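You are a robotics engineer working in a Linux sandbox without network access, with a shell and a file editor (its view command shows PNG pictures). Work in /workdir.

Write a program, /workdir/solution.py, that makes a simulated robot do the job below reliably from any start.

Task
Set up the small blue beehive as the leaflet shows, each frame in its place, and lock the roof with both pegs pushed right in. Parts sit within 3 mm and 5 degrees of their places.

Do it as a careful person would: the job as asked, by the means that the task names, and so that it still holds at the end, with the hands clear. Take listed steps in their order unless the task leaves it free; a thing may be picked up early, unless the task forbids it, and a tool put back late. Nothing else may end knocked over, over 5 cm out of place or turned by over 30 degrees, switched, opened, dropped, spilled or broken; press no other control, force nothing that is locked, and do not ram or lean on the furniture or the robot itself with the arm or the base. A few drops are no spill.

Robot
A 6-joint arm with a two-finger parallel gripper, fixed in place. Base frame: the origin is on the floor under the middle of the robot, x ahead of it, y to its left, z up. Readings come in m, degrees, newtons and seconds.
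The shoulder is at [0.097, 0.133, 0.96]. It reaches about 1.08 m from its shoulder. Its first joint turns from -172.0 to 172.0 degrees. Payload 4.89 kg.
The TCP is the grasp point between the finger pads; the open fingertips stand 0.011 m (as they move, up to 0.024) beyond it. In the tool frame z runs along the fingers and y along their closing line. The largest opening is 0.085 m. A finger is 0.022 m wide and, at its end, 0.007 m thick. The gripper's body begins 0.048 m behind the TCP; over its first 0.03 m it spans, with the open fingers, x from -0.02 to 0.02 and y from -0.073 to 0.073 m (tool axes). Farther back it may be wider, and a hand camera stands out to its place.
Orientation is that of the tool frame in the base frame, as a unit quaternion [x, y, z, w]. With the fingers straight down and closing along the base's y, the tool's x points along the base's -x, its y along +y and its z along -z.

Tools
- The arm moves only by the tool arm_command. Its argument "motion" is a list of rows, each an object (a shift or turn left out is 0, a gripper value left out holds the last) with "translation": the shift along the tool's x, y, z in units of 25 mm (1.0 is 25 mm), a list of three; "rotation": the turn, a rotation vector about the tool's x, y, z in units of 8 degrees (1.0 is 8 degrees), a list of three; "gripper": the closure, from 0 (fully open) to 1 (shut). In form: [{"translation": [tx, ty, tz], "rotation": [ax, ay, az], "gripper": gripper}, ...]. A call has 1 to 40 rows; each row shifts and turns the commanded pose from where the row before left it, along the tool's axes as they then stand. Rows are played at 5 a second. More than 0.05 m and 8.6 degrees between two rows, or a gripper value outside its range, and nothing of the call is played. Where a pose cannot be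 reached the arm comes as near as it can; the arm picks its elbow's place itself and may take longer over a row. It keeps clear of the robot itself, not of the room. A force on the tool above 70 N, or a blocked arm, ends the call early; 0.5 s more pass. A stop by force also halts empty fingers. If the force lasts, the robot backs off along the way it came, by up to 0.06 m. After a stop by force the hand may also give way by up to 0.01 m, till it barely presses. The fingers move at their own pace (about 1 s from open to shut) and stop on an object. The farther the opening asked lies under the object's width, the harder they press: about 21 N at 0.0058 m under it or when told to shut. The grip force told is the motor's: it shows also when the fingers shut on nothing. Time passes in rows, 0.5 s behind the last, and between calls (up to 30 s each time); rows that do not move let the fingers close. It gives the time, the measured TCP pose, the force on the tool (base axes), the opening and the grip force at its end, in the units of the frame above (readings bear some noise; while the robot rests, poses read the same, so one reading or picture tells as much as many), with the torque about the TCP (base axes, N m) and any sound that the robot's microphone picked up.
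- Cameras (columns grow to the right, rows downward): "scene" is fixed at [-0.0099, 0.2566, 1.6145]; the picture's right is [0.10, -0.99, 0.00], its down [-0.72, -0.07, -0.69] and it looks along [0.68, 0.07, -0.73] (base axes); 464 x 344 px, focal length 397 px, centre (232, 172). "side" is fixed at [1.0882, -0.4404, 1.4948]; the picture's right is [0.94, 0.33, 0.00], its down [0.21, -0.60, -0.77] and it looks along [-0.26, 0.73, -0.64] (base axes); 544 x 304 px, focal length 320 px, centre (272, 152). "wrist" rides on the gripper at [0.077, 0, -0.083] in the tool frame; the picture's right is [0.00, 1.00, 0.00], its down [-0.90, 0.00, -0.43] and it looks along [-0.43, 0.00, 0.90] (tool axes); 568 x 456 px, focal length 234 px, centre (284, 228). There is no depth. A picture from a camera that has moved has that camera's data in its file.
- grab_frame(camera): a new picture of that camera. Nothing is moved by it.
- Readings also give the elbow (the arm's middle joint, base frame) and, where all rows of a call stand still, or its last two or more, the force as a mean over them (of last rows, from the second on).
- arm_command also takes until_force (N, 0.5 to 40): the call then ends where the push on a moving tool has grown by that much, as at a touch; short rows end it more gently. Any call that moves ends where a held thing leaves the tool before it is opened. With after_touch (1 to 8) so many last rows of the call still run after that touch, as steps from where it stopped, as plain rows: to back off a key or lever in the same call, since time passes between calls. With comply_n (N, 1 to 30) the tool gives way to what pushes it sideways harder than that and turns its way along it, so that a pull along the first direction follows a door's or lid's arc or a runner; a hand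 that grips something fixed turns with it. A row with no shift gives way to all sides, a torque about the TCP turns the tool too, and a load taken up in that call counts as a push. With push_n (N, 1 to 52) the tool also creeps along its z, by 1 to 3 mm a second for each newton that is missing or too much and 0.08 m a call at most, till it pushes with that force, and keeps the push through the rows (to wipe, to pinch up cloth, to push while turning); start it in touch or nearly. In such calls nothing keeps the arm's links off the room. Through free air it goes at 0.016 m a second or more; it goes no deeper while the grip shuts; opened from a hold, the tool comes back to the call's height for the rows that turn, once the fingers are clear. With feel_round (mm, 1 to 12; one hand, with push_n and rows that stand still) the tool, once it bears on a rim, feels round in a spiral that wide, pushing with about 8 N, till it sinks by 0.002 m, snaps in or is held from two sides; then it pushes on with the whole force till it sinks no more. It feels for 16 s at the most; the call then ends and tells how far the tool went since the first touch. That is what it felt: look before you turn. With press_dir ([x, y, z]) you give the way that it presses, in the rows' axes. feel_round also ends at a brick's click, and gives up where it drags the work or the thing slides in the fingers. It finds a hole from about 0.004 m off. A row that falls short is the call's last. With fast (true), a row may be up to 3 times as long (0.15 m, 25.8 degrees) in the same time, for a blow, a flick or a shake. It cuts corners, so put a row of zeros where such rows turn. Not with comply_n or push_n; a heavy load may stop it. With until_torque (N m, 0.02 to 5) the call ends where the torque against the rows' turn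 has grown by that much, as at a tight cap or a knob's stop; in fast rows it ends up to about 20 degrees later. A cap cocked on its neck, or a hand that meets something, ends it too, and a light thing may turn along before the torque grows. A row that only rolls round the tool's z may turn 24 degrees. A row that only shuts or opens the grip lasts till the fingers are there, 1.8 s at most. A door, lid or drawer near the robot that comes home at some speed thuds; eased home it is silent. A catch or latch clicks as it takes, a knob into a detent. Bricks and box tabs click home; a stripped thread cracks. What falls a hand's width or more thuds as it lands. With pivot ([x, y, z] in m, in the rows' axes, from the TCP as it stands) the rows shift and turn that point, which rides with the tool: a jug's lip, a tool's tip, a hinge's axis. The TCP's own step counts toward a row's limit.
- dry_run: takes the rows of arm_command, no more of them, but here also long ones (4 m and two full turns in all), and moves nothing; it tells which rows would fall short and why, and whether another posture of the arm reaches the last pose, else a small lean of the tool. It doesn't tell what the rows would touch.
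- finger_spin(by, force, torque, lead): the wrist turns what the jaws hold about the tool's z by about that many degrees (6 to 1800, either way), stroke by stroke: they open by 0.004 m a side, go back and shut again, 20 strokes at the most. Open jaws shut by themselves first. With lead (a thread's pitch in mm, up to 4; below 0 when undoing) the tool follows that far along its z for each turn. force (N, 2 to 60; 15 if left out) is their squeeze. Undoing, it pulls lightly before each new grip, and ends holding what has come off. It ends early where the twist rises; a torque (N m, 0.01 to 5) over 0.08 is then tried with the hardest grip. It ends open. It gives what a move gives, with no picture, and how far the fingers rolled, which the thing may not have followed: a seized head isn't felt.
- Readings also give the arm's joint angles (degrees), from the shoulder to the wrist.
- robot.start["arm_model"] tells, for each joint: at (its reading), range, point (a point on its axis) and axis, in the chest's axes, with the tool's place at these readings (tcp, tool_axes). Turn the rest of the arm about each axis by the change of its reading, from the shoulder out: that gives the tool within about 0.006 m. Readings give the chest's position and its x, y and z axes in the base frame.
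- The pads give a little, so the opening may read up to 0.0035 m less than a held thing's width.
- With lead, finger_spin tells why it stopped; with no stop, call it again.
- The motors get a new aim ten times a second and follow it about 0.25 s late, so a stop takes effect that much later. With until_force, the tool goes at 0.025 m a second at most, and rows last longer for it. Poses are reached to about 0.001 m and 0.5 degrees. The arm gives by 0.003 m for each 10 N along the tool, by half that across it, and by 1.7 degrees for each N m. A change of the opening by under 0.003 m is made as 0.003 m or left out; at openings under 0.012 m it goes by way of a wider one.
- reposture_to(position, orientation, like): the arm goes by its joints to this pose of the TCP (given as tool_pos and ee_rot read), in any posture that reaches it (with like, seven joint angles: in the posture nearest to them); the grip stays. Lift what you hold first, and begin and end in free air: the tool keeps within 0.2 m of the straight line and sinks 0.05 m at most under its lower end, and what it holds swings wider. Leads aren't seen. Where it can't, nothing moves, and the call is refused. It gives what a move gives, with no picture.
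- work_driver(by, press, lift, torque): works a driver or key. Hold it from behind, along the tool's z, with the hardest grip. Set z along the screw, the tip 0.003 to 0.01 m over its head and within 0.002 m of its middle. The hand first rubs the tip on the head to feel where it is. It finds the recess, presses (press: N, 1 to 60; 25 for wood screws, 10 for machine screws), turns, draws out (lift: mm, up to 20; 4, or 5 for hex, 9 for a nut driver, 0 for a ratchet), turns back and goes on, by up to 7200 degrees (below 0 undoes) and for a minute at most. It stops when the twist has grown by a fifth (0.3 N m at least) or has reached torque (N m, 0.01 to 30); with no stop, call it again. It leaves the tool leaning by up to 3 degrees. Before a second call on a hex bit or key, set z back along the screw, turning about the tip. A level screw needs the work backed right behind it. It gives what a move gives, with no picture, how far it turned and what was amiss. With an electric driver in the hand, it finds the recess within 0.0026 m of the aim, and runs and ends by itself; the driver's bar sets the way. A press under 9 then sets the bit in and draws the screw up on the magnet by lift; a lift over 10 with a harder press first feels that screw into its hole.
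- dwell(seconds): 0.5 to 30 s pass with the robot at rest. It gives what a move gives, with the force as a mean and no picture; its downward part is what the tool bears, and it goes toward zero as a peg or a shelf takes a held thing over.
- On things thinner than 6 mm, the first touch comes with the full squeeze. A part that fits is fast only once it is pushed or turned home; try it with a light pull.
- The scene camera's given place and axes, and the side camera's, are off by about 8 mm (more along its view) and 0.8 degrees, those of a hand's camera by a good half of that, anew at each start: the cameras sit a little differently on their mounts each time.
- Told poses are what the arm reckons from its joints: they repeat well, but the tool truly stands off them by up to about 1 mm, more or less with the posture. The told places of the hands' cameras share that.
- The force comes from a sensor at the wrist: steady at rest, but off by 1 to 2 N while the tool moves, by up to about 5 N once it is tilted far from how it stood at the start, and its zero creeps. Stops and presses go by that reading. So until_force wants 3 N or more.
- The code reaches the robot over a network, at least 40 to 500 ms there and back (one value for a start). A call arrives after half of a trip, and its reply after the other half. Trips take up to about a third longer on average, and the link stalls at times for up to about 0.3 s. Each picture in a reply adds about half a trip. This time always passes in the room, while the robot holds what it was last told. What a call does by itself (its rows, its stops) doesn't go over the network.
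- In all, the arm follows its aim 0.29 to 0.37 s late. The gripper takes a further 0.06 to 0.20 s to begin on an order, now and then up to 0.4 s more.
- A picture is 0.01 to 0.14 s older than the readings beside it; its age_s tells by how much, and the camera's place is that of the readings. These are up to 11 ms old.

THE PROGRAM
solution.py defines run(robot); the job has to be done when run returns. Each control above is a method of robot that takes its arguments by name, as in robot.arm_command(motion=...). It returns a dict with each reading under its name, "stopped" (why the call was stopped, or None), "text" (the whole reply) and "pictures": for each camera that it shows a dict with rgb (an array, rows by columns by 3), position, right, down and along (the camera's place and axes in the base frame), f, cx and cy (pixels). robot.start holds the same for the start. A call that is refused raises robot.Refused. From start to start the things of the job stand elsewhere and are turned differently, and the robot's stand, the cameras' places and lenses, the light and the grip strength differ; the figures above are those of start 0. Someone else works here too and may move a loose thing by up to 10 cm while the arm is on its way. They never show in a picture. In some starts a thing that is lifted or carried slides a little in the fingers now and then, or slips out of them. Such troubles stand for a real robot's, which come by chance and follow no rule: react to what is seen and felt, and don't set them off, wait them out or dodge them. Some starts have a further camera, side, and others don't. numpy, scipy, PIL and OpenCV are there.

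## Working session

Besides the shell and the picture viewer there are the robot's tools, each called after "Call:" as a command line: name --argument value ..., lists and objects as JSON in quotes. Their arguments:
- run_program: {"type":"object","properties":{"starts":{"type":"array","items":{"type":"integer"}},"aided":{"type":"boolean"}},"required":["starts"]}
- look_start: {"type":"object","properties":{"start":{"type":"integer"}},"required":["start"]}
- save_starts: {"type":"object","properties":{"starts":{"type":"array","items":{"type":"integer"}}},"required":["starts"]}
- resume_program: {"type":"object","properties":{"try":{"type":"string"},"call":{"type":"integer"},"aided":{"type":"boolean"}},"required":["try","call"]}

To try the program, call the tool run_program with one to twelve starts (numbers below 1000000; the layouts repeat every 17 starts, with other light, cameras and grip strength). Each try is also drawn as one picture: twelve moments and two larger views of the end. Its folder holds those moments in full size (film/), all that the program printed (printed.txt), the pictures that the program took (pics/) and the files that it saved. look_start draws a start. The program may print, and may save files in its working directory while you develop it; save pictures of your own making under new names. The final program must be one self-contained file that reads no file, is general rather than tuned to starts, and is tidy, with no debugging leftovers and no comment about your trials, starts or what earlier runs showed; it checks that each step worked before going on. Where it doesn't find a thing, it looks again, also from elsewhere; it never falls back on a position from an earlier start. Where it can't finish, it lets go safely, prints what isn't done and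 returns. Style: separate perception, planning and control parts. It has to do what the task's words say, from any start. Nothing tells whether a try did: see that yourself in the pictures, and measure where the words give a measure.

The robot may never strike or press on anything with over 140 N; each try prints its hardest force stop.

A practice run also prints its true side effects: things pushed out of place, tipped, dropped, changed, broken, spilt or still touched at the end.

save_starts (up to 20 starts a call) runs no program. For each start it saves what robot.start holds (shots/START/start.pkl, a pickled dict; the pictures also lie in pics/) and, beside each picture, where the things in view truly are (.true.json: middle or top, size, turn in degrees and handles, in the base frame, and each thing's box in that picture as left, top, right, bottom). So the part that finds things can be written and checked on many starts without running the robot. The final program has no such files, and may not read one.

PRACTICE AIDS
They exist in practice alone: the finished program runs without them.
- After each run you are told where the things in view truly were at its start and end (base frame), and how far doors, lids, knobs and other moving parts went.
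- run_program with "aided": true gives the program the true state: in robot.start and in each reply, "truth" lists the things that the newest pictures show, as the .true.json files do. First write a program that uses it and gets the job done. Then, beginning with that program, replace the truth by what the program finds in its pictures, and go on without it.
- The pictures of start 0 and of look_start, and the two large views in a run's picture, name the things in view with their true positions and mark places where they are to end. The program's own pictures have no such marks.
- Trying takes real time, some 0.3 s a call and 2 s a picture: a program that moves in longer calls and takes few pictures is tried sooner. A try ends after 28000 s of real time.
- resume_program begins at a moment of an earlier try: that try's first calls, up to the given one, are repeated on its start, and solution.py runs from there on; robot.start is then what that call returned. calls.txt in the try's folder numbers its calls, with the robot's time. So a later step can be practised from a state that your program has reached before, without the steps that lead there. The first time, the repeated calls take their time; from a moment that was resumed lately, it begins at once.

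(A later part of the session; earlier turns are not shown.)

Call:
run_program --starts '[138,139,140,141,142,143,144,145,146,147,148,149]' --aided false

```text
start 138: the program ran to its end; ended at 880 s after 392 calls; force stops 0; side effects: none; picture: runs/044_start138/film.png
truly, at the start (base frame, m): red-marked honey frame middle [0.501, 0.623, 0.806], turned -45.0 degrees; pale wax frame middle [0.599, 0.525, 0.806], turned -45.0 degrees; pale wax frame middle [0.469, 0.656, 0.806], turned -45.0 degrees; red-marked honey frame middle [0.566, 0.558, 0.806], turned -45.0 degrees; frame feeder middle [0.534, 0.591, 0.806], turned -45.0 degrees; entrance gate middle [0.819, 0.065, 0.778], turned -45.0 degrees; crown board middle [0.328, 0.506, 0.766], turned -43.0 degrees; queen cage middle [0.909, 0.039, 0.779], turned -35.0 degrees; cork bung middle [0.774, 0.108, 0.763], turned 136.0 degrees; hive roof middle [0.911, 0.254, 0.811], turned -143.0 degrees; roof peg middle [0.628, 0.173, 0.76], turned 93.0 degrees; roof peg middle [0.739, 0.144, 0.76], turned 3.0 degrees
truly, at the end (base frame, m): red-marked honey frame middle [0.732, 0.349, 0.819], turned -45.0 degrees; pale wax frame middle [0.682, 0.401, 0.819], turned -45.0 degrees; pale wax frame middle [0.708, 0.375, 0.819], turned -45.0 degrees; red-marked honey frame middle [0.657, 0.426, 0.819], turned -45.0 degrees; frame feeder middle [0.758, 0.324, 0.819], turned -45.0 degrees; entrance gate middle [0.657, 0.324, 0.79], turned -45.0 degrees; crown board middle [0.708, 0.375, 0.877], turned -45.0 degrees; queen cage middle [0.696, 0.388, 0.861], turned -45.0 degrees; cork bung middle [0.76, 0.324, 0.876], turned 176.0 degrees; hive roof middle [0.71, 0.375, 0.886],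 turned -45.0 degrees; roof peg middle [0.616, 0.359, 0.837], turned -45.0 degrees; roof peg middle [0.693, 0.283, 0.837], turned -45.0 degrees; hive body middle [0.695, 0.363, 0.81], turned -45.0 degrees; hive board middle [0.668, 0.336, 0.791], turned -45.0 degrees
left peg in: the peg slipped out
the hive is set up and locked

start 139: the program ran to its end; ended at 834 s after 375 calls; force stops 0; side effects: none; picture: runs/044_start139/film.png
truly, at the start (base frame, m): red-marked honey frame middle [0.36, 0.552, 0.806], turned -45.0 degrees; pale wax frame middle [0.457, 0.455, 0.806], turned -45.0 degrees; pale wax frame middle [0.327, 0.585, 0.806], turned -45.0 degrees; red-marked honey frame middle [0.425, 0.487, 0.806], turned -45.0 degrees; frame feeder middle [0.392, 0.52, 0.806], turned -45.0 degrees; entrance gate middle [0.677, -0.006, 0.778], turned -45.0 degrees; crown board middle [0.272, 0.392, 0.766], turned -45.0 degrees; queen cage middle [0.692, -0.125, 0.779], turned -104.0 degrees; cork bung middle [0.584, 0.01, 0.763], turned 77.0 degrees; hive roof middle [0.842, 0.156, 0.811], turned 88.0 degrees; roof peg middle [0.535, 0.142, 0.76], turned 29.0 degrees; roof peg middle [0.579, 0.063, 0.76], turned -45.0 degrees; hive body middle [0.554, 0.292, 0.81], turned -45.0 degrees; hive board middle [0.527, 0.265, 0.791], turned -45.0 degrees
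truly, at the end (base frame, m): red-marked honey frame middle [0.591, 0.278, 0.819], turned -45.0 degrees; pale wax frame middle [0.54, 0.329, 0.819], turned -45.0 degrees; pale wax frame middle [0.566, 0.305, 0.819], turned -45.0 degrees; red-marked honey frame middle [0.514, 0.354, 0.819], turned -45.0 degrees; frame feeder middle [0.617, 0.253, 0.819], turned -45.0 degrees; entrance gate middle [0.515, 0.254, 0.79], turned -44.0 degrees; crown board middle [0.567, 0.304, 0.877], turned -45.0 degrees; queen cage middle [0.554, 0.316, 0.861], turned -45.0 degrees; cork bung middle [0.619, 0.253, 0.876], turned 142.0 degrees; hive roof middle [0.568, 0.305, 0.886], turned -45.0 degrees; roof peg middle [0.475, 0.288, 0.837], turned -45.0 degrees; roof peg middle [0.551, 0.213, 0.837], turned -45.0 degrees; hive body middle [0.554, 0.292, 0.81], turned -45.0 degrees; hive board middle [0.527, 0.265, 0.791], turned -45.0 degrees
honey frame in slot 1: the honey frame slipped out
the hive is set up and locked

start 140: the program ran to its end; ended at 924 s after 349 calls; force stops 0; side effects: none; picture: runs/044_start140/film.png
truly, at the start (base frame, m): red-marked honey frame middle [0.537, 0.658, 0.806], turned -45.0 degrees; pale wax frame middle [0.634, 0.561, 0.806], turned -45.0 degrees; pale wax frame middle [0.504, 0.691, 0.806], turned -45.0 degrees; red-marked honey frame middle [0.602, 0.593, 0.806], turned -45.0 degrees; frame feeder middle [0.569, 0.626, 0.806], turned -45.0 degrees; entrance gate middle [0.854, 0.1, 0.778], turned -45.0 degrees; crown board middle [0.449, 0.499, 0.766], turned -45.0 degrees; queen cage middle [0.957, 0.038, 0.779], turned -25.0 degrees; cork bung middle [0.851, 0.153, 0.763], turned 138.0 degrees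; hive roof middle [0.957, 0.275, 0.811], turned 52.0 degrees; roof peg middle [0.611, 0.222, 0.76], turned 126.0 degrees; roof peg middle [0.691, 0.206, 0.76], turned 57.0 degrees
truly, at the end (base frame, m): red-marked honey frame middle [0.769, 0.385, 0.819], turned -45.0 degrees; pale wax frame middle [0.718, 0.436, 0.819], turned -45.0 degrees; pale wax frame middle [0.743, 0.41, 0.819], turned -45.0 degrees; red-marked honey frame middle [0.691, 0.461, 0.819], turned -45.0 degrees; frame feeder middle [0.794, 0.359, 0.819], turned -45.0 degrees; entrance gate middle [0.693, 0.359, 0.79], turned -45.0 degrees; crown board middle [0.744, 0.41, 0.877], turned -45.0 degrees; queen cage middle [0.733, 0.423, 0.861], turned -45.0 degrees; cork bung middle [0.796, 0.359, 0.876], turned 124.0 degrees; hive roof middle [0.745, 0.41, 0.886], turned -45.0 degrees; roof peg middle [0.728, 0.318, 0.837], turned -45.0 degrees; roof peg middle [0.652, 0.394, 0.837], turned -45.0 degrees; hive body middle [0.731, 0.398, 0.81], turned -45.0 degrees; hive board middle [0.704, 0.371, 0.791], turned -45.0 degrees
the hive is set up and locked

start 141: the program ran to its end; ended at 678 s after 308 calls; force stops 0; side effects: none; picture: runs/044_start141/film.png
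truly, at the start (base frame, m): red-marked honey frame middle [0.501, 0.623, 0.806], turned -45.0 degrees; pale wax frame middle [0.599, 0.525, 0.806], turned -45.0 degrees; pale wax frame middle [0.469, 0.655, 0.806], turned -45.0 degrees; red-marked honey frame middle [0.566, 0.558, 0.806], turned -45.0 degrees; frame feeder middle [0.534, 0.59, 0.806], turned -45.0 degrees; entrance gate middle [0.819, 0.065, 0.778], turned -45.0 degrees; crown board middle [0.416, 0.433, 0.766], turned 134.0 degrees; queen cage middle [0.796, -0.023, 0.779], turned -109.0 degrees; cork bung middle [0.856, 0.109, 0.763], turned -146.0 degrees; hive roof middle [0.942, 0.25, 0.811], turned -51.0 degrees; roof peg middle [0.681, 0.221, 0.76], turned -140.0 degrees; roof peg middle [0.764, 0.145, 0.76], turned -129.0 degrees
truly, at the end (base frame, m): red-marked honey frame middle [0.733, 0.349, 0.819], turned -45.0 degrees; pale wax frame middle [0.682, 0.4, 0.819], turned -45.0 degrees; pale wax frame middle [0.707, 0.375, 0.819], turned -45.0 degrees; red-marked honey frame middle [0.656, 0.426, 0.819], turned -45.0 degrees; frame feeder middle [0.758, 0.324, 0.819], turned -45.0 degrees; entrance gate middle [0.657, 0.324, 0.79], turned -45.0 degrees; crown board middle [0.707, 0.376, 0.877], turned -45.0 degrees; queen cage middle [0.695, 0.389, 0.861], turned -45.0 degrees; cork bung middle [0.758, 0.325, 0.876], turned -104.0 degrees; hive roof middle [0.709, 0.376, 0.886], turned -45.0 degrees; roof peg middle [0.616, 0.36, 0.837], turned -45.0 degrees; roof peg middle [0.693, 0.283, 0.837], turned -45.0 degrees; hive body middle [0.696, 0.363, 0.81], turned -45.0 degrees; hive board middle [0.668, 0.336, 0.791], turned -45.0 degrees
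the hive is set up and locked

start 142: the program ran to its end; ended at 1085 s after 462 calls; force stops 0; side effects: none; picture: runs/044_start142/film.png
truly, at the start (base frame, m): red-marked honey frame middle [0.431, 0.552, 0.806], turned -45.0 degrees; pale wax frame middle [0.528, 0.455, 0.806], turned -45.0 degrees; pale wax frame middle [0.398, 0.585, 0.806], turned -45.0 degrees; red-marked honey frame middle [0.496, 0.487, 0.806], turned -45.0 degrees; frame feeder middle [0.463, 0.52, 0.806], turned -45.0 degrees; entrance gate middle [0.748, -0.006, 0.778], turned -45.0 degrees; crown board middle [0.301, 0.385, 0.766], turned 135.0 degrees; queen cage middle [0.851, -0.053, 0.779], turned 77.0 degrees; cork bung middle [0.686, -0.045, 0.763], turned 93.0 degrees; hive roof middle [0.906, 0.135, 0.811], turned -168.0 degrees; roof peg middle [0.566, 0.08, 0.76], turned 94.0 degrees; roof peg middle [0.617, 0.029, 0.76], turned -122.0 degrees; hive body middle [0.625, 0.293, 0.81], turned -45.0 degrees; hive board middle [0.597, 0.265, 0.791], turned -45.0 degrees
truly, at the end (base frame, m): red-marked honey frame middle [0.661, 0.28, 0.819], turned -45.0 degrees; pale wax frame middle [0.611, 0.331, 0.819], turned -45.0 degrees; pale wax frame middle [0.637, 0.306, 0.819], turned -46.0 degrees; red-marked honey frame middle [0.585, 0.357, 0.819], turned -45.0 degrees; frame feeder middle [0.688, 0.255, 0.819], turned -45.0 degrees; entrance gate middle [0.585, 0.255, 0.79], turned -45.0 degrees; crown board middle [0.637, 0.306, 0.877], turned -45.0 degrees; queen cage middle [0.624, 0.32, 0.861], turned 134.0 degrees; cork bung middle [0.687, 0.256, 0.876], turned 144.0 degrees; hive roof middle [0.638, 0.307, 0.886], turned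 -45.0 degrees; roof peg middle [0.546, 0.29, 0.837], turned -45.0 degrees; roof peg middle [0.622, 0.213, 0.837], turned -45.0 degrees; hive body middle [0.625, 0.294, 0.81], turned -45.0 degrees; hive board middle [0.597, 0.265, 0.791], turned -45.0 degrees
honey frame in slot 4: the honey frame slipped out
roof on the hive: the roof slipped out
the hive is set up and locked

start 143: the program ran to its end; ended at 696 s after 314 calls; force stops 0; side effects: none; picture: runs/044_start143/film.png
truly, at the start (base frame, m): red-marked honey frame middle [0.36, 0.694, 0.806], turned -45.0 degrees; pale wax frame middle [0.457, 0.596, 0.806], turned -45.0 degrees; pale wax frame middle [0.327, 0.726, 0.806], turned -45.0 degrees; red-marked honey frame middle [0.425, 0.629, 0.806], turned -45.0 degrees; frame feeder middle [0.392, 0.661, 0.806], turned -45.0 degrees; entrance gate middle [0.677, 0.136, 0.778], turned -45.0 degrees; crown board middle [0.189, 0.609, 0.766], turned -40.0 degrees; queen cage middle [0.655, 0.052, 0.779], turned 104.0 degrees; cork bung middle [0.622, 0.12, 0.763], turned 146.0 degrees; hive roof middle [0.852, 0.302, 0.811], turned 148.0 degrees; roof peg middle [0.547, 0.236, 0.76], turned -45.0 degrees; roof peg middle [0.595, 0.225, 0.76], turned -87.0 degrees
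truly, at the end (base frame, m): red-marked honey frame middle [0.59, 0.42, 0.819], turned -45.0 degrees; pale wax frame middle [0.54, 0.471, 0.819], turned -45.0 degrees; pale wax frame middle [0.565, 0.446, 0.819], turned -45.0 degrees; red-marked honey frame middle [0.514, 0.496, 0.819], turned -45.0 degrees; frame feeder middle [0.617, 0.395, 0.819], turned -45.0 degrees; entrance gate middle [0.515, 0.394, 0.79], turned -45.0 degrees; crown board middle [0.566, 0.446, 0.877], turned -45.0 degrees; queen cage middle [0.553, 0.459, 0.861], turned 135.0 degrees; cork bung middle [0.617, 0.396, 0.876], turned -165.0 degrees; hive roof middle [0.567, 0.447, 0.886], turned -45.0 degrees; roof peg middle [0.474, 0.43, 0.837], turned -45.0 degrees; roof peg middle [0.551, 0.354, 0.837], turned -45.0 degrees; hive body middle [0.554, 0.434, 0.81], turned -45.0 degrees; hive board middle [0.527, 0.407, 0.791], turned -45.0 degrees
the hive is set up and locked

start 144: the program ran to its end; ended at 1075 s after 452 calls; force stops 0; side effects: none; picture: runs/044_start144/film.png
truly, at the start (base frame, m): red-marked honey frame middle [0.325, 0.588, 0.806], turned -45.0 degrees; pale wax frame middle [0.422, 0.49, 0.806], turned -45.0 degrees; pale wax frame middle [0.292, 0.62, 0.806], turned -45.0 degrees; red-marked honey frame middle [0.39, 0.523, 0.806], turned -45.0 degrees; frame feeder middle [0.357, 0.555, 0.806], turned -45.0 degrees; entrance gate middle [0.642, 0.03, 0.778], turned -45.0 degrees; crown board middle [0.233, 0.453, 0.766], turned -32.0 degrees; queen cage middle [0.591, 0.143, 0.779], turned 6.0 degrees; cork bung middle [0.58, 0.057, 0.763], turned -45.0 degrees; hive roof middle [0.8, 0.168, 0.811], turned 51.0 degrees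; roof peg middle [0.465, 0.139, 0.76], turned -120.0 degrees; roof peg middle [0.532, 0.068, 0.76], turned 148.0 degrees; hive body middle [0.519, 0.328, 0.81], turned -45.0 degrees; hive board middle [0.491, 0.301, 0.791], turned -45.0 degrees
truly, at the end (base frame, m): red-marked honey frame middle [0.556, 0.314, 0.819], turned -45.0 degrees; pale wax frame middle [0.505, 0.365, 0.819], turned -45.0 degrees; pale wax frame middle [0.531, 0.34, 0.819], turned -45.0 degrees; red-marked honey frame middle [0.48, 0.389, 0.819], turned -45.0 degrees; frame feeder middle [0.582, 0.288, 0.819], turned -45.0 degrees; entrance gate middle [0.48, 0.289, 0.79], turned -45.0 degrees; crown board middle [0.531, 0.34, 0.877], turned -45.0 degrees; queen cage middle [0.519, 0.353, 0.861], turned -45.0 degrees; cork bung middle [0.583, 0.29, 0.876], turned 9.0 degrees; hive roof middle [0.532, 0.341, 0.886], turned -45.0 degrees; roof peg middle [0.439, 0.324, 0.837], turned -45.0 degrees; roof peg middle [0.515, 0.248, 0.837], turned -45.0 degrees; hive body middle [0.519, 0.328, 0.81], turned -45.0 degrees; hive board middle [0.491, 0.301, 0.791], turned -45.0 degrees
the hive is set up and locked

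start 145: the program ran to its end; ended at 840 s after 330 calls; force stops 0; side effects: none; picture: runs/044_start145/film.png
truly, at the start (base frame, m): red-marked honey frame middle [0.501, 0.694, 0.806], turned -45.0 degrees; pale wax frame middle [0.599, 0.596, 0.806], turned -45.0 degrees; pale wax frame middle [0.469, 0.726, 0.806], turned -45.0 degrees; red-marked honey frame middle [0.566, 0.629, 0.806], turned -45.0 degrees; frame feeder middle [0.534, 0.661, 0.806], turned -45.0 degrees; entrance gate middle [0.819, 0.136, 0.778], turned -45.0 degrees; crown board middle [0.414, 0.534, 0.766], turned -45.0 degrees; queen cage middle [0.867, 0.025, 0.779], turned -17.0 degrees; cork bung middle [0.748, 0.132, 0.763], turned -1.0 degrees; hive roof middle [0.991, 0.276, 0.811], turned 8.0 degrees; roof peg middle [0.663, 0.256, 0.76], turned 83.0 degrees; roof peg middle [0.757, 0.259, 0.76], turned 138.0 degrees
truly, at the end (base frame, m): red-marked honey frame middle [0.733, 0.42, 0.819], turned -45.0 degrees; pale wax frame middle [0.682, 0.471, 0.819], turned -45.0 degrees; pale wax frame middle [0.708, 0.446, 0.819], turned -45.0 degrees; red-marked honey frame middle [0.658, 0.497, 0.819], turned -45.0 degrees; frame feeder middle [0.759, 0.395, 0.819], turned -45.0 degrees; entrance gate middle [0.657, 0.395, 0.79], turned -45.0 degrees; crown board middle [0.709, 0.445, 0.877], turned -45.0 degrees; queen cage middle [0.697, 0.458, 0.861], turned -45.0 degrees; cork bung middle [0.76, 0.394, 0.876], turned 43.0 degrees; hive roof middle [0.709, 0.447, 0.886], turned -45.0 degrees; roof peg middle [0.616, 0.43, 0.837], turned -45.0 degrees; roof peg middle [0.692, 0.354, 0.837], turned -45.0 degrees; hive body middle [0.696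, 0.434, 0.81], turned -45.0 degrees; hive board middle [0.668, 0.407, 0.791], turned -45.0 degrees
the hive is set up and locked

start 146: the program ran to its end; ended at 845 s after 397 calls; force stops 0; side effects: none; picture: runs/044_start146/film.png
truly, at the start (base frame, m): red-marked honey frame middle [0.289, 0.623, 0.806], turned -45.0 degrees; pale wax frame middle [0.387, 0.525, 0.806], turned -45.0 degrees; pale wax frame middle [0.257, 0.656, 0.806], turned -45.0 degrees; red-marked honey frame middle [0.354, 0.558, 0.806], turned -45.0 degrees; frame feeder middle [0.322, 0.59, 0.806], turned -45.0 degrees; entrance gate middle [0.607, 0.065, 0.778], turned -45.0 degrees; crown board middle [0.201, 0.463, 0.766], turned -45.0 degrees; queen cage middle [0.719, 0.015, 0.779], turned -131.0 degrees; cork bung middle [0.617, 0.139, 0.763], turned -95.0 degrees; hive roof middle [0.752, 0.219, 0.811], turned -62.0 degrees; roof peg middle [0.459, 0.2, 0.76], turned -137.0 degrees; roof peg middle [0.552, 0.187, 0.76], turned 144.0 degrees; hive body middle [0.483, 0.363, 0.81], turned -45.0 degrees; hive board middle [0.456, 0.336, 0.791], turned -45.0 degrees
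truly, at the end (base frame, m): red-marked honey frame middle [0.52, 0.349, 0.819], turned -45.0 degrees; pale wax frame middle [0.469, 0.4, 0.819], turned -45.0 degrees; pale wax frame middle [0.495, 0.375, 0.819], turned -45.0 degrees; red-marked honey frame middle [0.444, 0.426, 0.819], turned -45.0 degrees; frame feeder middle [0.546, 0.325, 0.819], turned -45.0 degrees; entrance gate middle [0.444, 0.324, 0.79], turned -46.0 degrees; crown board middle [0.495, 0.376, 0.877], turned -45.0 degrees; queen cage middle [0.482, 0.388, 0.861], turned -45.0 degrees; cork bung middle [0.546, 0.326, 0.876], turned -55.0 degrees; hive roof middle [0.496, 0.377, 0.886], turned -45.0 degrees; roof peg middle [0.403, 0.36, 0.837], turned -45.0 degrees; roof peg middle [0.479, 0.284, 0.837], turned -45.0 degrees; hive body middle [0.483, 0.363, 0.81], turned -45.0 degrees; hive board middle [0.456, 0.336, 0.791], turned -45.0 degrees
wax frame in slot 3: the wax frame slipped out
the hive is set up and locked

start 147: the program ran to its end; ended at 728 s after 330 calls; force stops 0; side effects: none; picture: runs/044_start147/film.png
truly, at the start (base frame, m): red-marked honey frame middle [0.43, 0.764, 0.806], turned -45.0 degrees; pale wax frame middle [0.528, 0.667, 0.806], turned -45.0 degrees; pale wax frame middle [0.398, 0.797, 0.806], turned -45.0 degrees; red-marked honey frame middle [0.496, 0.699, 0.806], turned -45.0 degrees; frame feeder middle [0.463, 0.732, 0.806], turned -45.0 degrees; entrance gate middle [0.748, 0.207, 0.778], turned -45.0 degrees; crown board middle [0.351, 0.634, 0.766], turned 139.0 degrees; queen cage middle [0.843, 0.059, 0.747], turned 129.0 degrees; cork bung middle [0.718, 0.141, 0.763], turned -148.0 degrees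; hive roof middle [0.894, 0.362, 0.811], turned 137.0 degrees; roof peg middle [0.565, 0.332, 0.76], turned 10.0 degrees; roof peg middle [0.722, 0.362, 0.76], turned -14.0 degrees
truly, at the end (base frame, m): red-marked honey frame middle [0.662, 0.491, 0.819], turned -45.0 degrees; pale wax frame middle [0.611, 0.541, 0.819], turned -45.0 degrees; pale wax frame middle [0.636, 0.516, 0.819], turned -45.0 degrees; red-marked honey frame middle [0.586, 0.567, 0.819], turned -45.0 degrees; frame feeder middle [0.688, 0.465, 0.819], turned -45.0 degrees; entrance gate middle [0.586, 0.465, 0.79], turned -45.0 degrees; crown board middle [0.637, 0.517, 0.877], turned -45.0 degrees; queen cage middle [0.624, 0.531, 0.861], turned -45.0 degrees; cork bung middle [0.688, 0.467, 0.876], turned -98.0 degrees; hive roof middle [0.638, 0.518, 0.886], turned -45.0 degrees; roof peg middle [0.621, 0.425, 0.837], turned -45.0 degrees; roof peg middle [0.545, 0.501, 0.837], turned -45.0 degrees; hive body middle [0.625, 0.505, 0.81], turned -45.0 degrees; hive board middle [0.597, 0.477, 0.791], turned -45.0 degrees
the hive is set up and locked

start 148: the program ran to its end; ended at 699 s after 308 calls; force stops 0; side effects: none; picture: runs/044_start148/film.png
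truly, at the start (base frame, m): red-marked honey frame middle [0.289, 0.623, 0.806], turned -45.0 degrees; pale wax frame middle [0.387, 0.525, 0.806], turned -45.0 degrees; pale wax frame middle [0.257, 0.656, 0.806], turned -45.0 degrees; red-marked honey frame middle [0.354, 0.558, 0.806], turned -45.0 degrees; frame feeder middle [0.322, 0.59, 0.806], turned -45.0 degrees; entrance gate middle [0.607, 0.065, 0.778], turned -45.0 degrees; crown board middle [0.221, 0.465, 0.766], turned -35.0 degrees; queen cage middle [0.665, -0.047, 0.779], turned -96.0 degrees; cork bung middle [0.572, 0.026, 0.763], turned 115.0 degrees; hive roof middle [0.67, 0.185, 0.811], turned -55.0 degrees; roof peg middle [0.448, 0.202, 0.76], turned 34.0 degrees; roof peg middle [0.508, 0.133, 0.76], turned -45.0 degrees
truly, at the end (base frame, m): red-marked honey frame middle [0.522, 0.35, 0.819], turned -45.0 degrees; pale wax frame middle [0.471, 0.4, 0.819], turned -45.0 degrees; pale wax frame middle [0.496, 0.376, 0.819], turned -45.0 degrees; red-marked honey frame middle [0.444, 0.425, 0.819], turned -45.0 degrees; frame feeder middle [0.547, 0.325, 0.819], turned -45.0 degrees; entrance gate middle [0.445, 0.324, 0.79], turned -44.0 degrees; crown board middle [0.497, 0.375, 0.877], turned -45.0 degrees; queen cage middle [0.484, 0.388, 0.861], turned -45.0 degrees; cork bung middle [0.547, 0.324, 0.876], turned 141.0 degrees; hive roof middle [0.497, 0.376, 0.886], turned -45.0 degrees; roof peg middle [0.404, 0.36, 0.837], turned -45.0 degrees; roof peg middle [0.48, 0.284, 0.837], turned -45.0 degrees; hive body middle [0.484, 0.363, 0.81], turned -45.0 degrees; hive board middle [0.456, 0.336, 0.791], turned -45.0 degrees
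the hive is set up and locked

start 149: the program ran to its end; ended at 730 s after 328 calls; force stops 0; side effects: none; picture: runs/044_start149/film.png
truly, at the start (base frame, m): red-marked honey frame middle [0.395, 0.658, 0.806], turned -45.0 degrees; pale wax frame middle [0.493, 0.561, 0.806], turned -45.0 degrees; pale wax frame middle [0.363, 0.691, 0.806], turned -45.0 degrees; red-marked honey frame middle [0.46, 0.593, 0.806], turned -45.0 degrees; frame feeder middle [0.428, 0.626, 0.806], turned -45.0 degrees; entrance gate middle [0.713, 0.101, 0.778], turned -45.0 degrees; crown board middle [0.247, 0.55, 0.766], turned 109.0 degrees; queen cage middle [0.559, 0.148, 0.779], turned 85.0 degrees; cork bung middle [0.689, 0.068, 0.763], turned -121.0 degrees; hive roof middle [0.85, 0.26, 0.811], turned -93.0 degrees; roof peg middle [0.52, 0.191, 0.76], turned -98.0 degrees; roof peg middle [0.627, 0.175, 0.76], turned -60.0 degrees; hive body middle [0.589, 0.399, 0.81], turned -45.0 degrees; hive board middle [0.562, 0.371, 0.791], turned -45.0 degrees
truly, at the end (base frame, m): red-marked honey frame middle [0.627, 0.385, 0.819], turned -45.0 degrees; pale wax frame middle [0.576, 0.436, 0.819], turned -45.0 degrees; pale wax frame middle [0.601, 0.411, 0.819], turned -45.0 degrees; red-marked honey frame middle [0.55, 0.461, 0.819], turned -45.0 degrees; frame feeder middle [0.652, 0.359, 0.819], turned -45.0 degrees; entrance gate middle [0.551, 0.359, 0.79], turned -45.0 degrees; crown board middle [0.601, 0.411, 0.877], turned -45.0 degrees; queen cage middle [0.589, 0.424, 0.861], turned 135.0 degrees; cork bung middle [0.652, 0.36, 0.876], turned -122.0 degrees; hive roof middle [0.603, 0.411, 0.886], turned -45.0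 degrees; roof peg middle [0.51, 0.395, 0.837], turned -45.0 degrees; roof peg middle [0.586, 0.319, 0.837], turned -45.0 degrees; hive body middle [0.589, 0.399, 0.81], turned -45.0 degrees; hive board middle [0.562, 0.371, 0.791], turned -45.0 degrees
the hive is set up and locked
```

```bash
cd /workdir && md5sum solution.py && ls runs | tail -15 && ls runs/044_start138 && cat final_check.py | head -70
```

```text
6f74c3670e4ca851de3ed2f3f7972f5f  solution.py
043_start3
043_start6
043_start9
044_start138
044_start139
044_start140
044_start141
044_start142
044_start143
044_start144
044_start145
044_start146
044_start147
044_start148
044_start149
calls.txt
film
film.png
pics
printed.txt
solution.py
import numpy as np
# true end places as printed by run_program: honey4, wax2, wax3, honey1, feeder, gate, crown, cage, cork, roof, peg, peg, hive
D={126:"592 420 819 540 471 819 567 446 819 514 497 819 616 394 819 515 395 790 566 446 877 554 459 861 617 395 876 566 448 886 474 431 837 550 355 837 554 434 810 -45",
127:"556 315 819 506 365 819 531 339 819 479 391 819 581 288 819 481 289 790 531 340 877 518 352 861 583 289 876 532 340 886 440 324 837 515 248 837 519 328 810 -45",
128:"733 420 819 682 471 819 707 446 819 657 497 819 758 395 819 656 395 790 708 446 877 695 459 861 759 395 876 709 446 886 616 430 837 692 354 837 696 434 810 -45",
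129:"521 350 819 471 400 819 496 375 819 444 426 819 545 324 819 444 324 790 496 375 877 483 387 861 547 325 876 496 376 886 403 360 837 479 284 837 483 363 810 -45",
130:"662 491 819 611 542 819 637 517 819 586 567 819 687 465 819 586 466 790 637 517 877 624 530 861 688 467 876 637 519 886 544 502 837 620 425 837 625 505 810 -45",
131:"522 350 819 470 401 819 496 376 819 445 426 819 548 325 819 445 324 790 497 375 877 485 388 861 548 324 876 497 377 886 404 360 837 480 284 837 484 364 810 -45",
132:"627 385 819 575 435 819 601 411 819 550 462 819 652 359 819 550 359 790 602 411 877 589 424 861 653 361 876 603 411 886 510 395 837 586 319 837 589 399 810 -45",
133:"698 455 819 647 506 819 673 481 819 621 532 819 723 430 819 621 430 790 672 481 877 660 494 861 724 430 876 674 481 886 581 465 837 658 389 837 660 469 810 -45",
134:"662 349 819 611 401 819 637 375 819 585 425 819 687 324 819 586 324 790 637 376 877 625 389 861 688 325 876 638 376 886 546 359 837 622 283 837 625 363 810 -45",
135:"768 314 819 717 365 819 743 340 819 691 390 819 793 289 819 692 289 790 743 339 877 731 352 861 795 289 876 745 340 886 651 324 837 728 247 837 731 328 810 -45",
136:"732 349 819 682 401 819 707 376 819 656 426 819 758 324 819 657 325 790 707 375 877 694 388 861 758 325 876 710 375 886 616 359 837 692 283 837 696 363 810 -45",
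137:"698 457 819 648 508 819 673 482 819 623 534 819 723 431 819 622 432 790 673 483 877 661 496 861 723 431 876 673 485 886 580 468 837 656 391 837 661 471 810 -45.7"}
names='honey4 wax2 wax3 honey1 feeder gate crown cage cork roof pegL pegR'.split()
want=np.array([(36,0,819),(-36,0,819),(0,0,819),(-72,0,819),(72,0,819),(0,-72,790),(0,0,877),(-18,0,861),(72,0,876),(0,0,886),(-54,-76,837.5),(54,-76,837.5)],float)
print('    ',' '.join('%7s'%n for n in names))
for k,s in D.items():
    v=np.array(s.split(),float); P=v[:39].reshape(13,3); a=np.radians(v[39]); R=np.array([[np.cos(a),-np.sin(a)],[np.sin(a),np.cos(a)]])
    L=np.c_[(P[:12,:2]-P[12,:2])@R+(0,-16.5),P[:12,2]]
    print(k,' ',' '.join('%7.1f'%e for e in np.linalg.norm(L-want,axis=1)))
```

View /workdir/runs/044_start142/film.png

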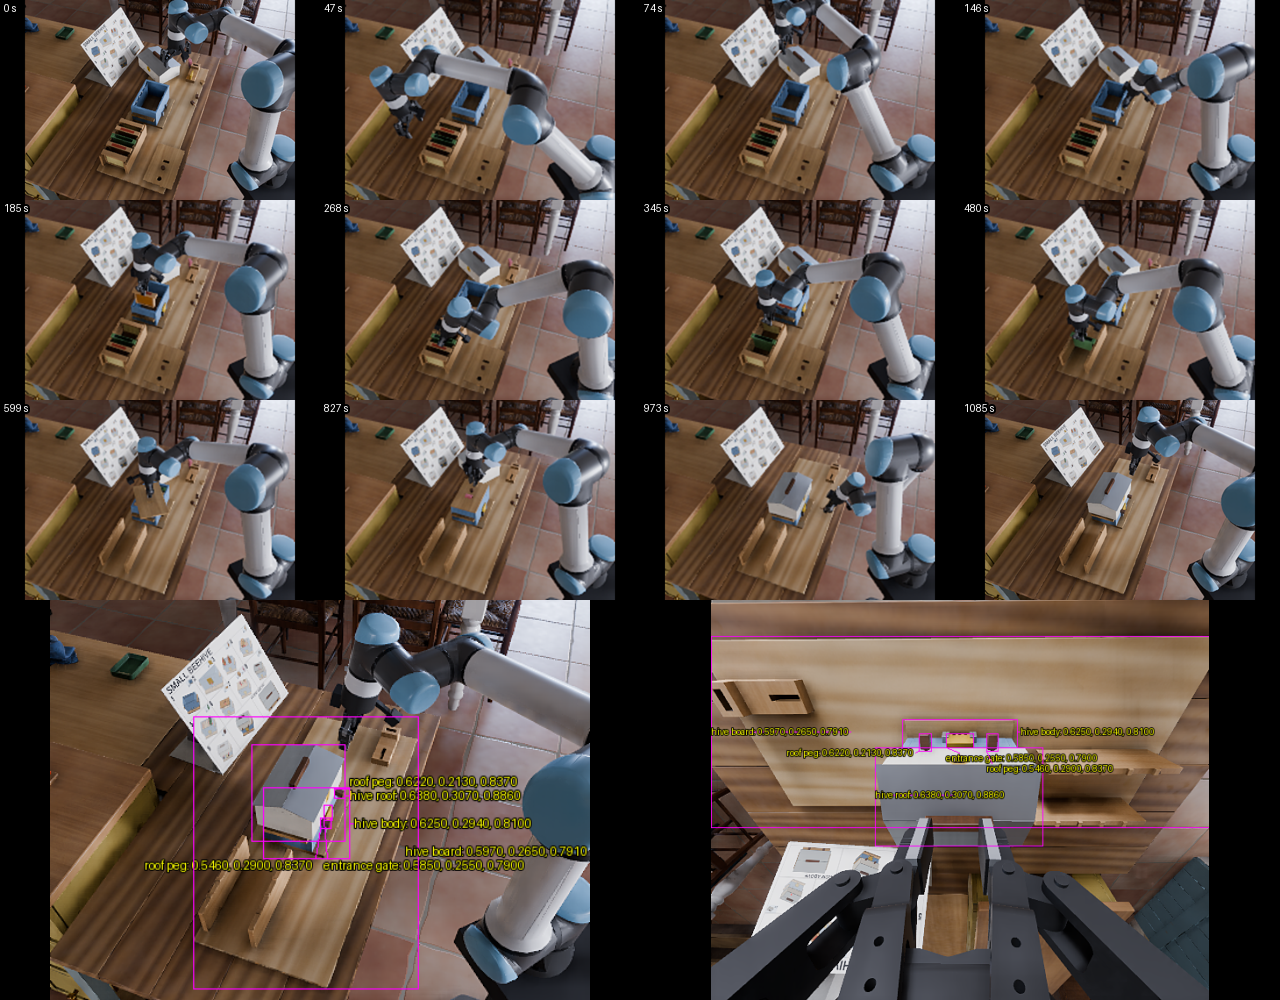

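```bash
cd /workdir && for s in 138 139 140 141 142 143 144 145 146 147 148 149; do echo "== $s ($(wc -l < runs/044_start$s/calls.txt) calls)"; cat runs/044_start$s/printed.txt | cut -c1-220 | head -20; done
```

```text
== 138 (392 calls)
left peg in: the peg slipped out
the hive is set up and locked
== 139 (375 calls)
honey frame in slot 1: the honey frame slipped out
the hive is set up and locked
== 140 (349 calls)
the hive is set up and locked
== 141 (308 calls)
the hive is set up and locked
== 142 (462 calls)
honey frame in slot 4: the honey frame slipped out
roof on the hive: the roof slipped out
the hive is set up and locked
== 143 (314 calls)
the hive is set up and locked
== 144 (452 calls)
the hive is set up and locked
== 145 (330 calls)
the hive is set up and locked
== 146 (397 calls)
wax frame in slot 3: the wax frame slipped out
the hive is set up and locked
== 147 (330 calls)
the hive is set up and locked
== 148 (308 calls)
the hive is set up and locked
== 149 (328 calls)
the hive is set up and locked
```

```bash
cd /workdir && ls; ls src; wc -l src/* solution.py; for d in runs/043_*; do echo "== $d"; cut -c1-200 $d/printed.txt | head -30; done | head -150
```

```text
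base_explore.py
build.py
c1.py
c2.py
cache_027_start121.pkl
cache_027_start123.pkl
cal10.pkl
cap1.py
capture_base.py
crown.pkl
d0.py
d1.py
d2.py
d3.py
dbg.py
dev.py
drop0.py
drops
exp1.py
exp2.py
exp3.py
f.sh
fake.py
fallen.pkl
final_check.py
frames_only.py
g1.py
g1_new.txt
g1_old.txt
g2.py
g3.py
g4.py
g5.py
h1.pkl
h1.py
k0.py
k1.py
k2.py
k3.py
k4.py
k5.py
k6.py
k7.py
lay.py
lg.sh
m0.py
m1.py
m10.py
m2.py
m3.py
m4.py
m5.py
m6.py
m7.py
m8.py
m9.py
mk.py
mk2.py
old_b.py
pics
pre_tidy.py
q1.py
q10.py
q11.py
q12.py
q2.py
q3.py
q4.py
q5.py
q6.py
q7.py
q8.py
q9.py
r1.py
r10.py
r2.py
r3.py
r4.py
r5.py
r6.py
r7.py
r8.py
r9.py
reg.py
roll0.py
rp.py
runs
s1.py
shots
sm.py
solution.py
solution_027.py
solution_041.py
solution_043.py
src
src_014
src_015
src_023
src_024
src_027
src_038
src_041
src_043
start0
stock.pkl
stock0.pkl
stock1.pkl
t.py
t1.py
t2.py
t3.py
t4.py
t5.py
t6.py
tools.py
u1.py
u10.py
u11.py
u11_0.pkl
u11_1.pkl
u12.py
u13.py
u14.py
u15.py
u16.py
u17.py
u17_0.pkl
u17_1.pkl
u18.py
u18_0.pkl
u18_1.pkl
u19.py
u2.py
u20.py
u21.py
u21_0.pkl
u21_1.pkl
u22.py
u23.py
u24.py
u25.py
u3.py
u4.py
u5.pkl
u5.py
u6.py
u7.py
u8.pkl
u8.py
u9.py
v
w1.py
w10.py
w11.py
w12.py
w13.py
w14.py
w2.py
w3.pkl
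w3.py
w4.py
w5.py
w6.py
w7.py
w8.py
w9.py
x1.py
x10.py
x11.py
x12.py
x2.py
x3.py
x4.py
x4_0.txt
x4_1.txt
x5.py
x6.py
x7.py
x8.py
x9.py
a_geometry.py
b_shapes.py
c_vision.py
d1_find.py
d2_fallen.py
d3_hive.py
d4_scene.py
e_kinematics.py
f_clearance.py
g_grips.py
h_control.py
i_job.py
   304 src/a_geometry.py
   166 src/b_shapes.py
   315 src/c_vision.py
   215 src/d1_find.py
   174 src/d2_fallen.py
    98 src/d3_hive.py
   237 src/d4_scene.py
    85 src/e_kinematics.py
   175 src/f_clearance.py
   374 src/g_grips.py
   158 src/h_control.py
   596 src/i_job.py
  2919 solution.py
  5816 total
== runs/043_start0
the hive is set up and locked
real 579s cpu 46s
== runs/043_start1
the hive is set up and locked
real 640s cpu 50s
== runs/043_start11
the hive is set up and locked
real 627s cpu 50s
== runs/043_start14
the hive is set up and locked
real 584s cpu 46s
== runs/043_start16
roof on the hive: the roof does not sit right
the hive is set up and locked
real 737s cpu 53s
== runs/043_start3
left peg in: the peg is not where it was
the hive is set up and locked
real 664s cpu 54s
== runs/043_start6
right peg in: the peg is not where it was
the hive is set up and locked
real 814s cpu 62s
== runs/043_start9
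the hive is set up and locked
real 650s cpu 53s
```

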